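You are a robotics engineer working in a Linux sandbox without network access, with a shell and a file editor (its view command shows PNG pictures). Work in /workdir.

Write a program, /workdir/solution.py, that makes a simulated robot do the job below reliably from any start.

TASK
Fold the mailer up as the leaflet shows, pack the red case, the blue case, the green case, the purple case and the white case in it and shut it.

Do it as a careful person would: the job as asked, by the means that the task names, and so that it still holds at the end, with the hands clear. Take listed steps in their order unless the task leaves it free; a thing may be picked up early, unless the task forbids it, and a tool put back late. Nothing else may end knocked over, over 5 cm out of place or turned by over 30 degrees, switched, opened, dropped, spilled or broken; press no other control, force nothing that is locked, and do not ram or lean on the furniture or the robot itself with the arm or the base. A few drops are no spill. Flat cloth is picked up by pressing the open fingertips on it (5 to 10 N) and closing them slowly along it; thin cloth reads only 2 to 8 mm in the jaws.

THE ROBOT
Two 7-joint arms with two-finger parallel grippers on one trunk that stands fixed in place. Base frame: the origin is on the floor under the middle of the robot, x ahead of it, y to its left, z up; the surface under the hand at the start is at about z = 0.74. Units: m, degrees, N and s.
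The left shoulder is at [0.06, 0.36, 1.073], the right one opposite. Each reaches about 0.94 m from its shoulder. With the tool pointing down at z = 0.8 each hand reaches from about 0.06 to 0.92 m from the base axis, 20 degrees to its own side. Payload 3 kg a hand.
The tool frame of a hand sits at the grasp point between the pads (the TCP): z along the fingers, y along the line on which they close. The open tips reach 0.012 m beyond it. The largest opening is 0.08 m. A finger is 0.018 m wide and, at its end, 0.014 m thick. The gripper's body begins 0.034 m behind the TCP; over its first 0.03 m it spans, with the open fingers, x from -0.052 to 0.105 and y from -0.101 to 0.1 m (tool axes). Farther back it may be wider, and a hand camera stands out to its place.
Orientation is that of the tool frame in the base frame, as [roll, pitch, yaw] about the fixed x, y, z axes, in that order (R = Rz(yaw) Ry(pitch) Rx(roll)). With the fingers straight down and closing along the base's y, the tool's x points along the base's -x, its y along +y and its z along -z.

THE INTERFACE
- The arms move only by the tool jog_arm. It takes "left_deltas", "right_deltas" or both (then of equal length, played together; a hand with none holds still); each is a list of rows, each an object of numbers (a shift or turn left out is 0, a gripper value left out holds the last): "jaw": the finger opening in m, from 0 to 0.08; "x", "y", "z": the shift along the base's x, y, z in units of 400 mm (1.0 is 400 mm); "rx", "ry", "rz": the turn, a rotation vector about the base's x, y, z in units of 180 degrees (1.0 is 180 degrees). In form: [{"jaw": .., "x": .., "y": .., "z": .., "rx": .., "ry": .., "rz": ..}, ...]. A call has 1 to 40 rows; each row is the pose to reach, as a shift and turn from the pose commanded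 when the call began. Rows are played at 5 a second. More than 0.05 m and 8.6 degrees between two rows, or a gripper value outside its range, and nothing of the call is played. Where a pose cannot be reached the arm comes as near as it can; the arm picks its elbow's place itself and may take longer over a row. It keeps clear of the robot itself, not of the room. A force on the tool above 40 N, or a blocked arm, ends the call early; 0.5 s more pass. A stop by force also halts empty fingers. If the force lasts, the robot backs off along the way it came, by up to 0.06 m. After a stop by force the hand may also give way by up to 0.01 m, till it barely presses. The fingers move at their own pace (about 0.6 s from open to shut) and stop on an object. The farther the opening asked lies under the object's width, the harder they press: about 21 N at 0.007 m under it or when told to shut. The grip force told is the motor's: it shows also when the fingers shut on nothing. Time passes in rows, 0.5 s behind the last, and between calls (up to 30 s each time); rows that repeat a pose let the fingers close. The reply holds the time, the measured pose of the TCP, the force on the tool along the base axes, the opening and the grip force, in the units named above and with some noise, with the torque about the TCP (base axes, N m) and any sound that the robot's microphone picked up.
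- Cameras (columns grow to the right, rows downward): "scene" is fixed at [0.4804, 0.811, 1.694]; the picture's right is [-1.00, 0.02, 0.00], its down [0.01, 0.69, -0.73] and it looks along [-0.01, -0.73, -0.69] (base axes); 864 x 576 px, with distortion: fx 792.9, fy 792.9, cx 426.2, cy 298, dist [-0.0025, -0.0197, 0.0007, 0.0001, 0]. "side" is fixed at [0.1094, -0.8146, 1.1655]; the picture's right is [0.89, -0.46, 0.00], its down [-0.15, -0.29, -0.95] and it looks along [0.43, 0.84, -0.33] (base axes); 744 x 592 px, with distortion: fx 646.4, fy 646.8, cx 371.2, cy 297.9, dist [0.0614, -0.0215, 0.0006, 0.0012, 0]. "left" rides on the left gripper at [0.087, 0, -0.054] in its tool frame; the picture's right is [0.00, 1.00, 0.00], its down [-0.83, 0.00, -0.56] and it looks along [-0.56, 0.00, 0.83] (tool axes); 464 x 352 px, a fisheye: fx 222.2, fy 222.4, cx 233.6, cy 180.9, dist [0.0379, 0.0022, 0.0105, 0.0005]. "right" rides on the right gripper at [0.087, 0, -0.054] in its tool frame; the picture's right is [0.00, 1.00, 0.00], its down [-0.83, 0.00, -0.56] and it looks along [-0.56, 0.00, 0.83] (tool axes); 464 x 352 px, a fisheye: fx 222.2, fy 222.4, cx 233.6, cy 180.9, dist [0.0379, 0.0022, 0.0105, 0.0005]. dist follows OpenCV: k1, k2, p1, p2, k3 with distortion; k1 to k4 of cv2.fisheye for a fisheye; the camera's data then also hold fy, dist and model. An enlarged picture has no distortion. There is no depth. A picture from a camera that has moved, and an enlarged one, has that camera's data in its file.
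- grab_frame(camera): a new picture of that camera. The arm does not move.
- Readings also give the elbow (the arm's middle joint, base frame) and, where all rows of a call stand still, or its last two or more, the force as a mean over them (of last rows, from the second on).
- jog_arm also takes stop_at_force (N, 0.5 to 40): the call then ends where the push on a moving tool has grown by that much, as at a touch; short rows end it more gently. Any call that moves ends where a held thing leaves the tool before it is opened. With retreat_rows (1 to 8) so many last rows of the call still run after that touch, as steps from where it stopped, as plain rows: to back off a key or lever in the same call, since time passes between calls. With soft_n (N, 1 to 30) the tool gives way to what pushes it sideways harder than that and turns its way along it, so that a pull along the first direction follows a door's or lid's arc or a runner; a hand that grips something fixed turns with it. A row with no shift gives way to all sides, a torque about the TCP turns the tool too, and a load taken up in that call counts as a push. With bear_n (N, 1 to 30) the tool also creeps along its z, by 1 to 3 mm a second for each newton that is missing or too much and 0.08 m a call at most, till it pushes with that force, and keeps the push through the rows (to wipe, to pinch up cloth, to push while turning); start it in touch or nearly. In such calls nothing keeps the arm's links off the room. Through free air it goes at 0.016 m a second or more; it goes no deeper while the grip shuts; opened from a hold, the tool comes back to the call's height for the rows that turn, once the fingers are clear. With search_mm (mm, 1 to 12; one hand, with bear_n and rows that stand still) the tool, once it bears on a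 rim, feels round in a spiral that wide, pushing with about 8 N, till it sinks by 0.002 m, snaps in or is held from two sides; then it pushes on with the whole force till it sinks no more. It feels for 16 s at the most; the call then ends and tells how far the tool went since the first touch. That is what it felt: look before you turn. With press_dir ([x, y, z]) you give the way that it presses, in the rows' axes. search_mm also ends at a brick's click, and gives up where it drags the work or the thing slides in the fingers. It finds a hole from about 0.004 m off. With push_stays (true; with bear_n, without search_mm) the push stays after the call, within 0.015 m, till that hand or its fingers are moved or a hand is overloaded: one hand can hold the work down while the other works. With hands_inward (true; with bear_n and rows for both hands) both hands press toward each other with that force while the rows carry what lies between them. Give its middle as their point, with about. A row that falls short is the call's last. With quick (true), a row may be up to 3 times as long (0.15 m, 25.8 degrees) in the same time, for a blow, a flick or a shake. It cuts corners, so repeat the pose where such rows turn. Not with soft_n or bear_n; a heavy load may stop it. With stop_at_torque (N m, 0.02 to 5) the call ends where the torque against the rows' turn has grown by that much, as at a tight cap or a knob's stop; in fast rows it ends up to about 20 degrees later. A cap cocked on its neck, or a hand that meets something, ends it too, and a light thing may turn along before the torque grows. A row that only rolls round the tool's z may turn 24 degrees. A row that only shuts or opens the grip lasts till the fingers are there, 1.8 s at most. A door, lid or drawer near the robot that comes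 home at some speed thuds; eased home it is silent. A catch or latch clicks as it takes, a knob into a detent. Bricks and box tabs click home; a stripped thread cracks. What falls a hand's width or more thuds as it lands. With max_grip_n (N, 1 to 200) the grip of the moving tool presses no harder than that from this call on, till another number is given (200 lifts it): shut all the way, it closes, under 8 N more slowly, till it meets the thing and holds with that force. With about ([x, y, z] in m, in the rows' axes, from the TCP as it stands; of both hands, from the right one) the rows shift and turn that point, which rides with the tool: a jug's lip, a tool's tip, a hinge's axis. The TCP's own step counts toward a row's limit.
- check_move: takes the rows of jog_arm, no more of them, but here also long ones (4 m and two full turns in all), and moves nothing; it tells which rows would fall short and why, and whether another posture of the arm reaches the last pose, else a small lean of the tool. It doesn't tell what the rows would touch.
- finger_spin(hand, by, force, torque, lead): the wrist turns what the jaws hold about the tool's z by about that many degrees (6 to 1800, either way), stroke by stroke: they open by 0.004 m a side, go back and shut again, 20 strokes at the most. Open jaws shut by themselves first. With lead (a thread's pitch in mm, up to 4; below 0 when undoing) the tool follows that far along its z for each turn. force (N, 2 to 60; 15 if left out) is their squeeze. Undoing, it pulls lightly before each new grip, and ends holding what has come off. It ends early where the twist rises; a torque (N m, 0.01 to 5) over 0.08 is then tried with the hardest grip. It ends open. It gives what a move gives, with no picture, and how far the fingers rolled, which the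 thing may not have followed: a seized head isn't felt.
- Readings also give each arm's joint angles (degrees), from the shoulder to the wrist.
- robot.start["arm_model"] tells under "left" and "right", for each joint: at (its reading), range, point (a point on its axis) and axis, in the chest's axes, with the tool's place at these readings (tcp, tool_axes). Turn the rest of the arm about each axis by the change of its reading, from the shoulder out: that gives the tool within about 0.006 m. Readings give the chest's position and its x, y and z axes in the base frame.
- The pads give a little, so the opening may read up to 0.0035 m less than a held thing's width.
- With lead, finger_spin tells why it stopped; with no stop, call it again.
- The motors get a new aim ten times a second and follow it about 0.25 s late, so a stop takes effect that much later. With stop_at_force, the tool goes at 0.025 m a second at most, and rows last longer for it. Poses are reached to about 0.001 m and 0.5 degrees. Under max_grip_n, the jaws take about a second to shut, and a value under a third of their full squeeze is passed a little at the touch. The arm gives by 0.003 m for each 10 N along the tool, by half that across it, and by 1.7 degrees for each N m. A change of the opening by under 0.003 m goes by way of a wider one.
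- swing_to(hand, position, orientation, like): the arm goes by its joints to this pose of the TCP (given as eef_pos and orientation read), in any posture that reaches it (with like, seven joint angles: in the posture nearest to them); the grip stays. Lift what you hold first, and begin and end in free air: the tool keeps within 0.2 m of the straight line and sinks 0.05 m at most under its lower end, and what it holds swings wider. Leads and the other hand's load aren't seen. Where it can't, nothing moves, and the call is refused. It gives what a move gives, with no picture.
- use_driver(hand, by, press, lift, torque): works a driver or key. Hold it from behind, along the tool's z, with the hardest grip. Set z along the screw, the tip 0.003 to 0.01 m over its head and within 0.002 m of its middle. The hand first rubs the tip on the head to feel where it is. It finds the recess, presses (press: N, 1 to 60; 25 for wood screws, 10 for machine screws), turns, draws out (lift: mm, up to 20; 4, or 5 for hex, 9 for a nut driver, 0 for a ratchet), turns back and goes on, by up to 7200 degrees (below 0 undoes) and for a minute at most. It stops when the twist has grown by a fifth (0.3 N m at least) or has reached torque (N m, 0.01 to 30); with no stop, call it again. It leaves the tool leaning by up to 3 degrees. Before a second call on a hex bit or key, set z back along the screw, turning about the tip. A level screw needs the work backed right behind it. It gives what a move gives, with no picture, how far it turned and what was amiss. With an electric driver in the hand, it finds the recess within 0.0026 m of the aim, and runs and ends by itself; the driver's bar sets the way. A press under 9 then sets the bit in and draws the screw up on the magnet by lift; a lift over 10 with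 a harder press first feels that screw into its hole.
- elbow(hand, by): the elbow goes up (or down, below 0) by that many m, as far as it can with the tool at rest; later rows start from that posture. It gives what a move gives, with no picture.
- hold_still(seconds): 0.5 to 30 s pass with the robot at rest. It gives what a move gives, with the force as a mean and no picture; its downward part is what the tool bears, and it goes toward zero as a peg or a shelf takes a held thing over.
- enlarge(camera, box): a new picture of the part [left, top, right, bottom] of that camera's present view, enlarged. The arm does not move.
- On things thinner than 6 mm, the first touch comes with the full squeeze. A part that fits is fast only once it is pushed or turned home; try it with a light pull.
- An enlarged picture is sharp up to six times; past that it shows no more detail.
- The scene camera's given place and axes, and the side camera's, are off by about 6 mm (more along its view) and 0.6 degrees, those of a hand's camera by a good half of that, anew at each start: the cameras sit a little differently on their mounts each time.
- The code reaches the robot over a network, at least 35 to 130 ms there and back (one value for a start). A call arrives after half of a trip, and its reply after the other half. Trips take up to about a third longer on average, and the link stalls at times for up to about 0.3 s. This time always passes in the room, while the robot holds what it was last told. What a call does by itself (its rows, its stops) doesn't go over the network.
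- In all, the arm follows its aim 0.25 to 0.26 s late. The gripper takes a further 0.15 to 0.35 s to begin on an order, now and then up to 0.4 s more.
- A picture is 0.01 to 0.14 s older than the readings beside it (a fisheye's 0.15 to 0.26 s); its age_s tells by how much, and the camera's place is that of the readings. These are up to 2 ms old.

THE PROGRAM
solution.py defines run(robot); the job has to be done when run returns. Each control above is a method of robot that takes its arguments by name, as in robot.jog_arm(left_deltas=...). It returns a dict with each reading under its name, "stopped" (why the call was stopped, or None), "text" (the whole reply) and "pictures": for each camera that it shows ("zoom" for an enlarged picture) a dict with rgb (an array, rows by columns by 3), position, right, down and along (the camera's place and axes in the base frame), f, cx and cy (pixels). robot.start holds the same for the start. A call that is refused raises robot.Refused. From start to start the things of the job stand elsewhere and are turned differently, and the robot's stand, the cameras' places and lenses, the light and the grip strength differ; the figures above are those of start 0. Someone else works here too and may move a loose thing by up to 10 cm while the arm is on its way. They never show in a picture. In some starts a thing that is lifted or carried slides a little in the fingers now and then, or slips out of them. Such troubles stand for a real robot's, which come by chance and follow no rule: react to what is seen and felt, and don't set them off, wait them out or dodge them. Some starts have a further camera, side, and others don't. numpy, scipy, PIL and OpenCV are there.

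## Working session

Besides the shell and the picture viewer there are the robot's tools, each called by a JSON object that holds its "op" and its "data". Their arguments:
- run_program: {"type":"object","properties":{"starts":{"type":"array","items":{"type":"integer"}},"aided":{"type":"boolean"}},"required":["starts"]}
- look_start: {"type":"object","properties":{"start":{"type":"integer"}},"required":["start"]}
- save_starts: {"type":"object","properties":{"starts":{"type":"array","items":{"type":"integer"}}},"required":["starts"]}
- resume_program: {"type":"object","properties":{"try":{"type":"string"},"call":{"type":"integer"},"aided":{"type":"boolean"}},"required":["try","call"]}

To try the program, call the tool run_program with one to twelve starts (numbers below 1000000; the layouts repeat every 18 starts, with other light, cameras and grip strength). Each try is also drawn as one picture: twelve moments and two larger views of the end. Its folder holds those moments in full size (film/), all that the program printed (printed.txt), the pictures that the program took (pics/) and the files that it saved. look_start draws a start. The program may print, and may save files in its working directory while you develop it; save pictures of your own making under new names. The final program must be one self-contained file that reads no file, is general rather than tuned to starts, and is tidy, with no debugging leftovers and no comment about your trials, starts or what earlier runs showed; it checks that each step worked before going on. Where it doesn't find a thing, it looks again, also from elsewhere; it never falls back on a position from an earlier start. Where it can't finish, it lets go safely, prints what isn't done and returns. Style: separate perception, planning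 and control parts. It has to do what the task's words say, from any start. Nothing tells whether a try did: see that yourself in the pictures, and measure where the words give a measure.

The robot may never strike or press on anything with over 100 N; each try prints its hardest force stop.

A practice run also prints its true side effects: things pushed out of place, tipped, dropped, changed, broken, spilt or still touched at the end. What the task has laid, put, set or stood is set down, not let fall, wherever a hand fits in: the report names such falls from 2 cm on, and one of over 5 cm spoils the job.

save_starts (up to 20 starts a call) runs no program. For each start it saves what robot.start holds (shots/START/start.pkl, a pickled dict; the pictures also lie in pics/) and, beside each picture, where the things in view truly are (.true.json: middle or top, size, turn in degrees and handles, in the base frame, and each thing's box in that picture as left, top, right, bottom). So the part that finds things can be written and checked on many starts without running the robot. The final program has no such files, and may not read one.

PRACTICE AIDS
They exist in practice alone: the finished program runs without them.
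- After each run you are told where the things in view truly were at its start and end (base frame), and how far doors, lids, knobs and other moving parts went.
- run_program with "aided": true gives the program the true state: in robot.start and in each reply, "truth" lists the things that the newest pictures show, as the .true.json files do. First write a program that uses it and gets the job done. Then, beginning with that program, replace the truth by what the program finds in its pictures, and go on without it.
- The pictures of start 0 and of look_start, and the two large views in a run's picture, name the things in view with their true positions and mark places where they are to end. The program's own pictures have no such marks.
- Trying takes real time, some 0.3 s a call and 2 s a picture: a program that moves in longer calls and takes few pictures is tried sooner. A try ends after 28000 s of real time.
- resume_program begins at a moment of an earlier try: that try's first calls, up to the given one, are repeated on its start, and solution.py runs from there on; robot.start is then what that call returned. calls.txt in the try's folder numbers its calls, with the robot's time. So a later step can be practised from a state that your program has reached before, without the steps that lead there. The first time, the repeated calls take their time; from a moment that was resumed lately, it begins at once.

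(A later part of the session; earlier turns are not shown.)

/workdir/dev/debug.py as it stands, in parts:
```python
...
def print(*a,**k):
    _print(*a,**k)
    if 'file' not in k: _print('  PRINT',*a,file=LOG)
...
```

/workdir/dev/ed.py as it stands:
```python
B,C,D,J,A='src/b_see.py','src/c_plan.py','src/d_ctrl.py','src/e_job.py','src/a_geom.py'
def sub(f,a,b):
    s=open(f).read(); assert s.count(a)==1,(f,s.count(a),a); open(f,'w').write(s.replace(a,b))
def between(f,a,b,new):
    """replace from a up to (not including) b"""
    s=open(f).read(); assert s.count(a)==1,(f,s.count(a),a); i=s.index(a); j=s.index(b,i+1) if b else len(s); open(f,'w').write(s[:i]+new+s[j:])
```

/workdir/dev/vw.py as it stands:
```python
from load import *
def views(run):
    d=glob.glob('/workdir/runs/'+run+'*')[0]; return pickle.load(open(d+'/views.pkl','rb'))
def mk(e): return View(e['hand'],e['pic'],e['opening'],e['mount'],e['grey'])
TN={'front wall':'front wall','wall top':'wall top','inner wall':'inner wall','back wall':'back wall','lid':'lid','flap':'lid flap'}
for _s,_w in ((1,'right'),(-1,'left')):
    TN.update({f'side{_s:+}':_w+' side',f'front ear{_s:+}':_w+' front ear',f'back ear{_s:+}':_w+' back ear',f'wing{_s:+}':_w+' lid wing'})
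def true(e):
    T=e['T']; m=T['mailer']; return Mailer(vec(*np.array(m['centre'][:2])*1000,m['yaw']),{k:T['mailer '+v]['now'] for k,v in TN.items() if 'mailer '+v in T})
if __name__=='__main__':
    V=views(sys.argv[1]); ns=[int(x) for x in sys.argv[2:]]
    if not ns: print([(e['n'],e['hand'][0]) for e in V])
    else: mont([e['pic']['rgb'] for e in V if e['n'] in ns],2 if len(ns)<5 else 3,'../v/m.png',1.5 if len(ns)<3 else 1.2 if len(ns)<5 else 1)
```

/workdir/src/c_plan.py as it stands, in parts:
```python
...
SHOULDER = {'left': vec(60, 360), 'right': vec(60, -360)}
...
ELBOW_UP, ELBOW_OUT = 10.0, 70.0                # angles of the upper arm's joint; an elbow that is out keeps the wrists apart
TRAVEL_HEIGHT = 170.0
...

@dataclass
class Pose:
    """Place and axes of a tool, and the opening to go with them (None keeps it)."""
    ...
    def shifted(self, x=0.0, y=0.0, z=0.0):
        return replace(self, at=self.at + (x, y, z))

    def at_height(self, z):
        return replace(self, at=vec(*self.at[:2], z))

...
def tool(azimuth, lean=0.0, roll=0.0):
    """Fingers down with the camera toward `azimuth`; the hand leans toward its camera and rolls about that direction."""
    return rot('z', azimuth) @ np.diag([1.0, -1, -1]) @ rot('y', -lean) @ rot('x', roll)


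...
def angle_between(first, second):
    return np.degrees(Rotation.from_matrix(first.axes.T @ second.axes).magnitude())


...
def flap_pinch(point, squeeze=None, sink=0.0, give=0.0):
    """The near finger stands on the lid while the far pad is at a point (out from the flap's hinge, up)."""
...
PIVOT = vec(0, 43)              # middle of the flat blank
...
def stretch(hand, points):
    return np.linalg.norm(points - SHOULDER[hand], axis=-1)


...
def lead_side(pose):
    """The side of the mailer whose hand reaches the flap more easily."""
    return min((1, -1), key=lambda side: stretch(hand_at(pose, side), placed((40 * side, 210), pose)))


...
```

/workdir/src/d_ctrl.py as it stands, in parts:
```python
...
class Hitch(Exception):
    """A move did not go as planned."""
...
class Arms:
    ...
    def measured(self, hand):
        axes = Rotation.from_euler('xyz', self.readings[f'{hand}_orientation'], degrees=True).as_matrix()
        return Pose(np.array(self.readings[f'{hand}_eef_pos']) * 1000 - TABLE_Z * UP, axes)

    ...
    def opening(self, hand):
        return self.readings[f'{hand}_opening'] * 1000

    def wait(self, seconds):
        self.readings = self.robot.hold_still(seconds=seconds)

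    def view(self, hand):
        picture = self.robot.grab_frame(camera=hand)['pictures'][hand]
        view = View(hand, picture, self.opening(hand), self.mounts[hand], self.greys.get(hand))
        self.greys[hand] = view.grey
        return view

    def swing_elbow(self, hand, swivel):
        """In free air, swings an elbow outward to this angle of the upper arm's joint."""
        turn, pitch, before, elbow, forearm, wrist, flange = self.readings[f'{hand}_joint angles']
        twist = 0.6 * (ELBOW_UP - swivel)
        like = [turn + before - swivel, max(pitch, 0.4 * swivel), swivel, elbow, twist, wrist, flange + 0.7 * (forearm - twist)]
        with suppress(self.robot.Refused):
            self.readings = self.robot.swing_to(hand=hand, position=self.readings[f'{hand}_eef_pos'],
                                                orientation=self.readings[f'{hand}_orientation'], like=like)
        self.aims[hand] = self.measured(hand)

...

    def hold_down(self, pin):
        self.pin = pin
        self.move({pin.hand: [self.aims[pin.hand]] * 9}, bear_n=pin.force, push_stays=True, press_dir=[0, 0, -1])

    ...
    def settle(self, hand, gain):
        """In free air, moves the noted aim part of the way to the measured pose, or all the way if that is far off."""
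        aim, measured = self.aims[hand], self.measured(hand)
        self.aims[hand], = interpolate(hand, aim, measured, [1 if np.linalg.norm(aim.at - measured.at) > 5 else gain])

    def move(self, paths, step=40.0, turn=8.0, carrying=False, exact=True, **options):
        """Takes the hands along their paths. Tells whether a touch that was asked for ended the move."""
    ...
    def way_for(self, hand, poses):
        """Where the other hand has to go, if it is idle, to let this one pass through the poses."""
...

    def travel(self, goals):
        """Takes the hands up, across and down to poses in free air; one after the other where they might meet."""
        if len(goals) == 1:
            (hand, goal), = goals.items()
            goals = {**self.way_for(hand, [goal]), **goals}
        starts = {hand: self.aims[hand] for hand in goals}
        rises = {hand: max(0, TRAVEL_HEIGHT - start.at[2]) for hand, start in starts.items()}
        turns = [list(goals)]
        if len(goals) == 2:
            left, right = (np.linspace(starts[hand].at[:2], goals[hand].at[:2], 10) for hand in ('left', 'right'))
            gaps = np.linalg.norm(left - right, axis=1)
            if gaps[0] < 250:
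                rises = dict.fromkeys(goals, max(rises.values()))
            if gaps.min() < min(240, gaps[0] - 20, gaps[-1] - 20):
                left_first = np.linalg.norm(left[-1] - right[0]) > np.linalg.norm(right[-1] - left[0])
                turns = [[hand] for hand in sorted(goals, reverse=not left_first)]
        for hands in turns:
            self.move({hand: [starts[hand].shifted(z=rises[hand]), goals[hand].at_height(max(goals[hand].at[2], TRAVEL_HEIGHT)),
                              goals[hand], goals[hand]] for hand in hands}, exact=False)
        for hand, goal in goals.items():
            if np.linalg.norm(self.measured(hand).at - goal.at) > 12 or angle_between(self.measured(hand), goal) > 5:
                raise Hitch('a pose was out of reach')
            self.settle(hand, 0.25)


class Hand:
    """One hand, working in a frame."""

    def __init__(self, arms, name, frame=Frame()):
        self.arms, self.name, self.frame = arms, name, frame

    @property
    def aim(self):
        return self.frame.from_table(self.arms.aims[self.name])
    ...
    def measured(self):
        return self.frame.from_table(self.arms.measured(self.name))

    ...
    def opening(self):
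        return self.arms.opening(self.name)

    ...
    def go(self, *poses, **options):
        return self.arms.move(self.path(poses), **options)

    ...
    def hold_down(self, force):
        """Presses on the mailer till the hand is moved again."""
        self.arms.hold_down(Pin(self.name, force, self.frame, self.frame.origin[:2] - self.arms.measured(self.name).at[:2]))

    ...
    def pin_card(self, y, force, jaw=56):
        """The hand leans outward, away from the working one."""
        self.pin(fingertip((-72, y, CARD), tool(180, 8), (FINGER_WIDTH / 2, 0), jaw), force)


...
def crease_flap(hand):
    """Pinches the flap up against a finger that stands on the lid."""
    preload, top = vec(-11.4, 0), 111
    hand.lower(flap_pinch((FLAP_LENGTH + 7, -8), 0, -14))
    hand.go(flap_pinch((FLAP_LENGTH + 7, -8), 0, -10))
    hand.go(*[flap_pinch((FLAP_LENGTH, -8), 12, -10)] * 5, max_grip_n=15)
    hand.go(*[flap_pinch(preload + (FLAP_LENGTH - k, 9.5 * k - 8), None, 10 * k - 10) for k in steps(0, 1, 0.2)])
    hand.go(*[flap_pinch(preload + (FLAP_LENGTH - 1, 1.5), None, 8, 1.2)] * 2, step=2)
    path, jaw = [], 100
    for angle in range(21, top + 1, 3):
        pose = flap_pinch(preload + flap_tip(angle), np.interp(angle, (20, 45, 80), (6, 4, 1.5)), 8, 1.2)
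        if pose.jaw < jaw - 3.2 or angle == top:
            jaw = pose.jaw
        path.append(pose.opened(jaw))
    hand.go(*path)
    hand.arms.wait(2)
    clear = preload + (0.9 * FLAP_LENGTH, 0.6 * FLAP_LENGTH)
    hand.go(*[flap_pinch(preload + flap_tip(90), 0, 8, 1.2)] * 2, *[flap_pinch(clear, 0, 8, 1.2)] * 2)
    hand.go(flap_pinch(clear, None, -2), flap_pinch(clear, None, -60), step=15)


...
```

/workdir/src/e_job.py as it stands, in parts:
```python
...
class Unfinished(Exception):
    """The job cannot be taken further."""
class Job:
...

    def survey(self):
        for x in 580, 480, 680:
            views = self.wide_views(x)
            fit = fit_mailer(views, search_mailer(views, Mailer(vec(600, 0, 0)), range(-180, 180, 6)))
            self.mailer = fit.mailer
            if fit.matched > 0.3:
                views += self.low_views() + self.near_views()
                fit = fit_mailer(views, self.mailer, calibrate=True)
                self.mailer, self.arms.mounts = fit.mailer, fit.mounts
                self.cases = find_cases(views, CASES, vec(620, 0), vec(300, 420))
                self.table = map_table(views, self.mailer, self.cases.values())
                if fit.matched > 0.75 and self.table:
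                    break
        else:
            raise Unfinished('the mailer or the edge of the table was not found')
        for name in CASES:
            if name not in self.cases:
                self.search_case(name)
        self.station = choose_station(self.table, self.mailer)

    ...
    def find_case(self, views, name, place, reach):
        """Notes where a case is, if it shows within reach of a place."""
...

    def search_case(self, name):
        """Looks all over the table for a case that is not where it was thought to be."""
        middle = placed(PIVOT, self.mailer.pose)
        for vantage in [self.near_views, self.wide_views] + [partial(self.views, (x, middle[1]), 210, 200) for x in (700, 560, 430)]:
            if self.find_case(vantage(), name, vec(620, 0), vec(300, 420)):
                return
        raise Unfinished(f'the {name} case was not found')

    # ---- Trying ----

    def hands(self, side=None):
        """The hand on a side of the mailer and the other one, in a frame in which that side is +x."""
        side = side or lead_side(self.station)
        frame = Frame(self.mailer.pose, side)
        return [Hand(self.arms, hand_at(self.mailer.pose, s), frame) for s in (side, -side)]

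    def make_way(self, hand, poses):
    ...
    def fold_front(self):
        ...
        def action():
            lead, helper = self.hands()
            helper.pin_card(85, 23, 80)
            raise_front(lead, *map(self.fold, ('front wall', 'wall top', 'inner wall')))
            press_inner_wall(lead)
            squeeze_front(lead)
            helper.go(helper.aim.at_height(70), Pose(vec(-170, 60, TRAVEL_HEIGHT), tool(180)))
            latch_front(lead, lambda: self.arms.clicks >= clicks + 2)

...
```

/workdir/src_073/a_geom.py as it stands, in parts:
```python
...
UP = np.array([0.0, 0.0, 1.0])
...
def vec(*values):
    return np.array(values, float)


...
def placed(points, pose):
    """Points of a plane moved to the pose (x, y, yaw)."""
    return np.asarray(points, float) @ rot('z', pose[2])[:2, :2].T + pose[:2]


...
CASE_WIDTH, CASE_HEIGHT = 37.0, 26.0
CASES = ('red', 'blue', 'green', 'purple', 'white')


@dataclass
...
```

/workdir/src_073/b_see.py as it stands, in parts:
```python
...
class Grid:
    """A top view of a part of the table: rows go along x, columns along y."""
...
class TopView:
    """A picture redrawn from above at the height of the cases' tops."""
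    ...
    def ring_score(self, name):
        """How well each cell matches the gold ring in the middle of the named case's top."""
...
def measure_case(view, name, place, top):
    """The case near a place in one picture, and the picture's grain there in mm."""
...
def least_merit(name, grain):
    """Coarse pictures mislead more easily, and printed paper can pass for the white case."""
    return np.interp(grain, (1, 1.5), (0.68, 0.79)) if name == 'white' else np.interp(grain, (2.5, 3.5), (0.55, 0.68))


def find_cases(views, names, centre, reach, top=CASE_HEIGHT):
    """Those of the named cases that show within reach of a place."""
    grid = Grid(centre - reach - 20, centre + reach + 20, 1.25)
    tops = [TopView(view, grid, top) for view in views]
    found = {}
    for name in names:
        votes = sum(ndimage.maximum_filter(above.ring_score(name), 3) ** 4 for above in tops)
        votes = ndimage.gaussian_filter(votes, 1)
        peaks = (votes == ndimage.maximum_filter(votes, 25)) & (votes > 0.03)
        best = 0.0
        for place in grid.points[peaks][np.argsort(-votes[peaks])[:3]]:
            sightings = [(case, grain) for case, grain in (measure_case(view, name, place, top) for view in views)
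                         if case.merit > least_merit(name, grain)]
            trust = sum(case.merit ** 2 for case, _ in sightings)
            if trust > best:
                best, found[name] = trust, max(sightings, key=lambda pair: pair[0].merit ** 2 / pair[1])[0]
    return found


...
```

View /workdir/v/m.png

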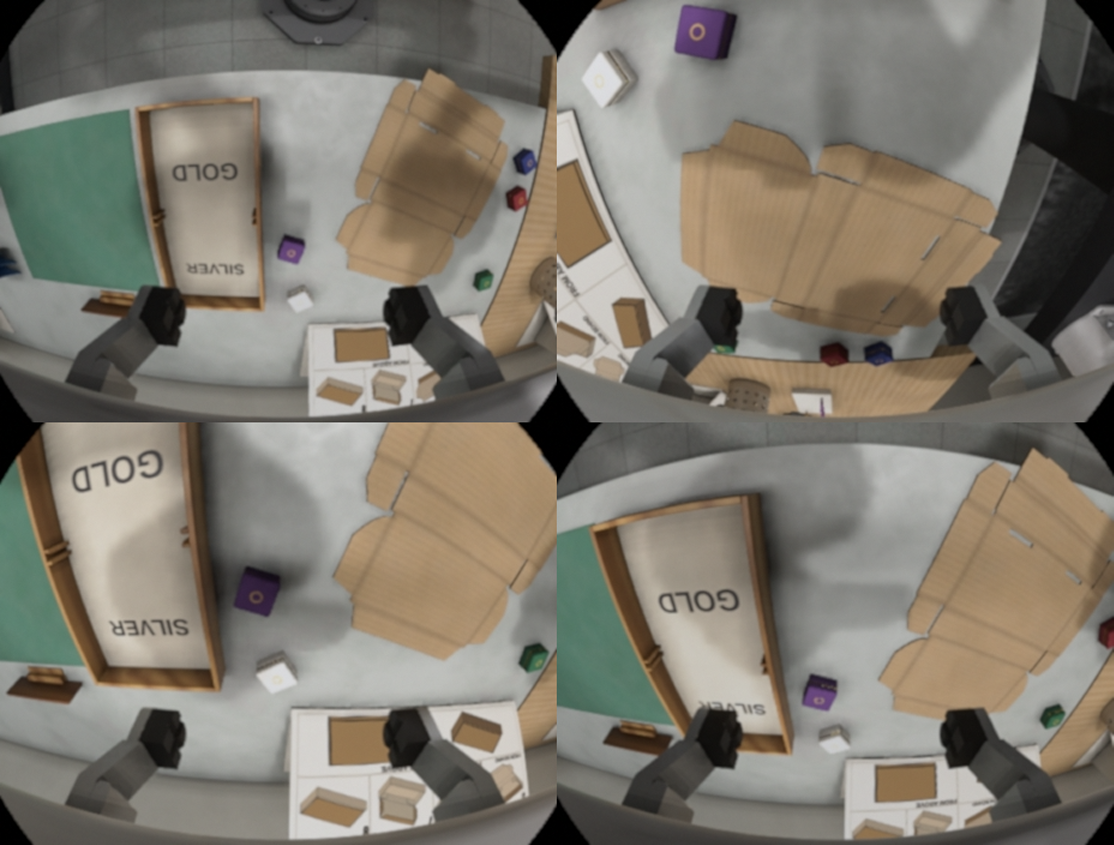

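```bash
cd /workdir && cat > dev/e33.py <<'E'
exec(open('dev/ed.py').read())
between(B,'def find_cases(','@dataclass\nclass Table:','''def likely_places(views, names, centre, reach, top=CASE_HEIGHT):
    """For each named case, the three places within reach of a centre that look most like it."""
    grid = Grid(centre - reach - 20, centre + reach + 20, 1.25)
    tops = [TopView(view, grid, top) for view in views]
    places = {}
    for name in names:
        votes = sum(ndimage.maximum_filter(above.ring_score(name), 3) ** 4 for above in tops)
        votes = ndimage.gaussian_filter(votes, 1)
        peaks = (votes == ndimage.maximum_filter(votes, 25)) & (votes > 0.03)
        places[name] = grid.points[peaks][np.argsort(-votes[peaks])[:3]]
    return places


def find_cases(views, names, centre, reach, top=CASE_HEIGHT):
    """Those of the named cases that show within reach of a centre."""
    found = {}
    for name, places in likely_places(views, names, centre, reach, top).items():
        best = 0.0
        for place in places:
            sightings = [(case, grain) for case, grain in (measure_case(view, name, place, top) for view in views)
                         if case.merit > least_merit(name, grain)]
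            trust = sum(case.merit ** 2 for case, _ in sightings)
            if trust > best:
                best, found[name] = trust, max(sightings, key=lambda pair: pair[0].merit ** 2 / pair[1])[0]
    return found


''')
sub(A,"CASES = ('red', 'blue', 'green', 'purple', 'white')\n","CASES = ('red', 'blue', 'green', 'purple', 'white')\nWORKSPACE = vec(620, 0), vec(300, 420)      # middle and half size of the part of the table that the hands reach\n")
sub(J,"find_cases(views, CASES, vec(620, 0), vec(300, 420))","find_cases(views, CASES, *WORKSPACE)")
between(J,'    def search_case(','    # ---- Trying','''    def search_case(self, name):
        """Looks all over the table for a case that is not where it was thought to be, then closely at what resembles it."""
        middle, views = placed(PIVOT, self.mailer.pose), []
        for vantage in [self.near_views, self.wide_views] + [partial(self.views, (x, middle[1]), 210, 200) for x in (700, 560, 430)]:
            views += vantage()
            if self.find_case(views[-2:], name, *WORKSPACE):
                return
        for place in likely_places(views, [name], *WORKSPACE)[name]:
            if self.find_case([self.close_view(place)], name, place, 60):
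                return
        raise Unfinished(f'the {name} case was not found')

''')
sub(J,'''    def survey(self):
''','''    def close_view(self, place):
        hand = min(SHOULDER, key=lambda hand: stretch(hand, place))
        with suppress(Hitch):
            self.arms.travel({hand: Pose(vec(*place, TRAVEL_HEIGHT), tool(180), 80)})
        return self.arms.view(hand)

    def survey(self):
''')
sub(J,'''            lead, helper = self.hands()
            helper.pin_card(85, 23, 80)
''','''            lead, helper = self.hands(-lead_side(self.station))      # the nearer arm would be cramped at the table's edge
            helper.pin_card(85, 23, 80)
''')
between(D,'    def swing_elbow(','    def hold_down(self, pin)','''    def swing_elbow(self, hand, swivel, rise=0.0):
        """In free air, swings an elbow outward to this angle of the upper arm's joint, with the wrist the usual way round."""
        turn, pitch, before, elbow, forearm, wrist, flange = self.readings[f'{hand}_joint angles']
        twist = 0.6 * (ELBOW_UP - swivel)
        like = [turn + before - swivel, max(pitch, 0.4 * swivel), swivel, elbow, twist, abs(wrist), flange + 0.7 * (forearm - twist)]
        position = list(self.readings[f'{hand}_eef_pos'] + UP * rise / 1000)
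        with suppress(self.robot.Refused):
            self.readings = self.robot.swing_to(hand=hand, position=position, orientation=self.readings[f'{hand}_orientation'], like=like)
        self.aims[hand] = self.measured(hand)

    def twisted(self, hand):
        joints = self.readings[f'{hand}_joint angles']
        return abs(joints[2] - ELBOW_UP) > 35 or abs(joints[4]) > 90

    def raise_elbows(self):
        for hand in SHOULDER:
            if self.twisted(hand) and self.aims[hand].at[2] > TRAVEL_HEIGHT - 30:
                self.swing_elbow(hand, ELBOW_UP)

''')
between(D,'    def travel(self, goals):','class Hand:','''    def arrived(self, hand, goal):
        return np.linalg.norm(self.measured(hand).at - goal.at) < 12 and angle_between(self.measured(hand), goal) < 5

    def travel(self, goals):
        """Takes the empty hands to poses in free air. An arm that falls short in an awkward posture is straightened out."""
        if len(goals) == 1:
            (hand, goal), = goals.items()
            goals = {**self.way_for(hand, [goal]), **goals}
        self._cross(goals)
        if stuck := [hand for hand, goal in goals.items()
                     if not self.arrived(hand, goal) and self.twisted(hand) and self.aims[hand].at[2] > 70]:
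            for hand in stuck:
                self.swing_elbow(hand, ELBOW_UP, max(0, TRAVEL_HEIGHT - self.aims[hand].at[2]))
            self._cross(goals)
        if any(goal.jaw is not None and abs(self.opening(hand) - goal.jaw) > 5 for hand, goal in goals.items()):
            self.wait(1)
        for hand, goal in goals.items():
            if not self.arrived(hand, goal):
                raise Hitch('a pose was out of reach')
            self.settle(hand, 0.25)

    def _cross(self, goals):
        """Up, across and down; one hand after the other where they might meet."""
        starts = {hand: self.aims[hand] for hand in goals}
        rises = {hand: max(0, TRAVEL_HEIGHT - start.at[2]) for hand, start in starts.items()}
        turns = [list(goals)]
        if len(goals) == 2:
            left, right = (np.linspace(starts[hand].at[:2], goals[hand].at[:2], 10) for hand in ('left', 'right'))
            gaps = np.linalg.norm(left - right, axis=1)
            if gaps[0] < 250:
                rises = dict.fromkeys(goals, max(rises.values()))
            if gaps.min() < min(240, gaps[0] - 20, gaps[-1] - 20):
                left_first = np.linalg.norm(left[-1] - right[0]) > np.linalg.norm(right[-1] - left[0])
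                turns = [[hand] for hand in sorted(goals, reverse=not left_first)]
        for hands in turns:
            self.move({hand: [starts[hand].shifted(z=rises[hand]), goals[hand].at_height(max(goals[hand].at[2], TRAVEL_HEIGHT)),
                              goals[hand], goals[hand]] for hand in hands}, exact=False, max_grip_n=200)


''')
sub(D,"hand.go(flap_pinch(clear, None, -2), flap_pinch(clear, None, -60), step=15)","hand.go(flap_pinch(clear, None, -2), flap_pinch(clear, None, -60), step=15)")
E
python3 dev/e33.py && sed -i "s/grep -vE \"\${3:-travel|lift:}\"/grep -vE \"\${3:-travel|_cross|lift:}\"/" lg && ./mk dev 9 && cd dev && cat > t8.py <<'E'
from vw import *
V=views('077_start34')
print(likely_places([mk(e) for e in V if e['n']>10],['white'],*WORKSPACE))
E
python3 t8.py
```

```text
{'white': array([[ 830.  , -117.5 ],
       [ 850.  , -142.5 ],
       [ 802.5 ,  341.25]])}
```

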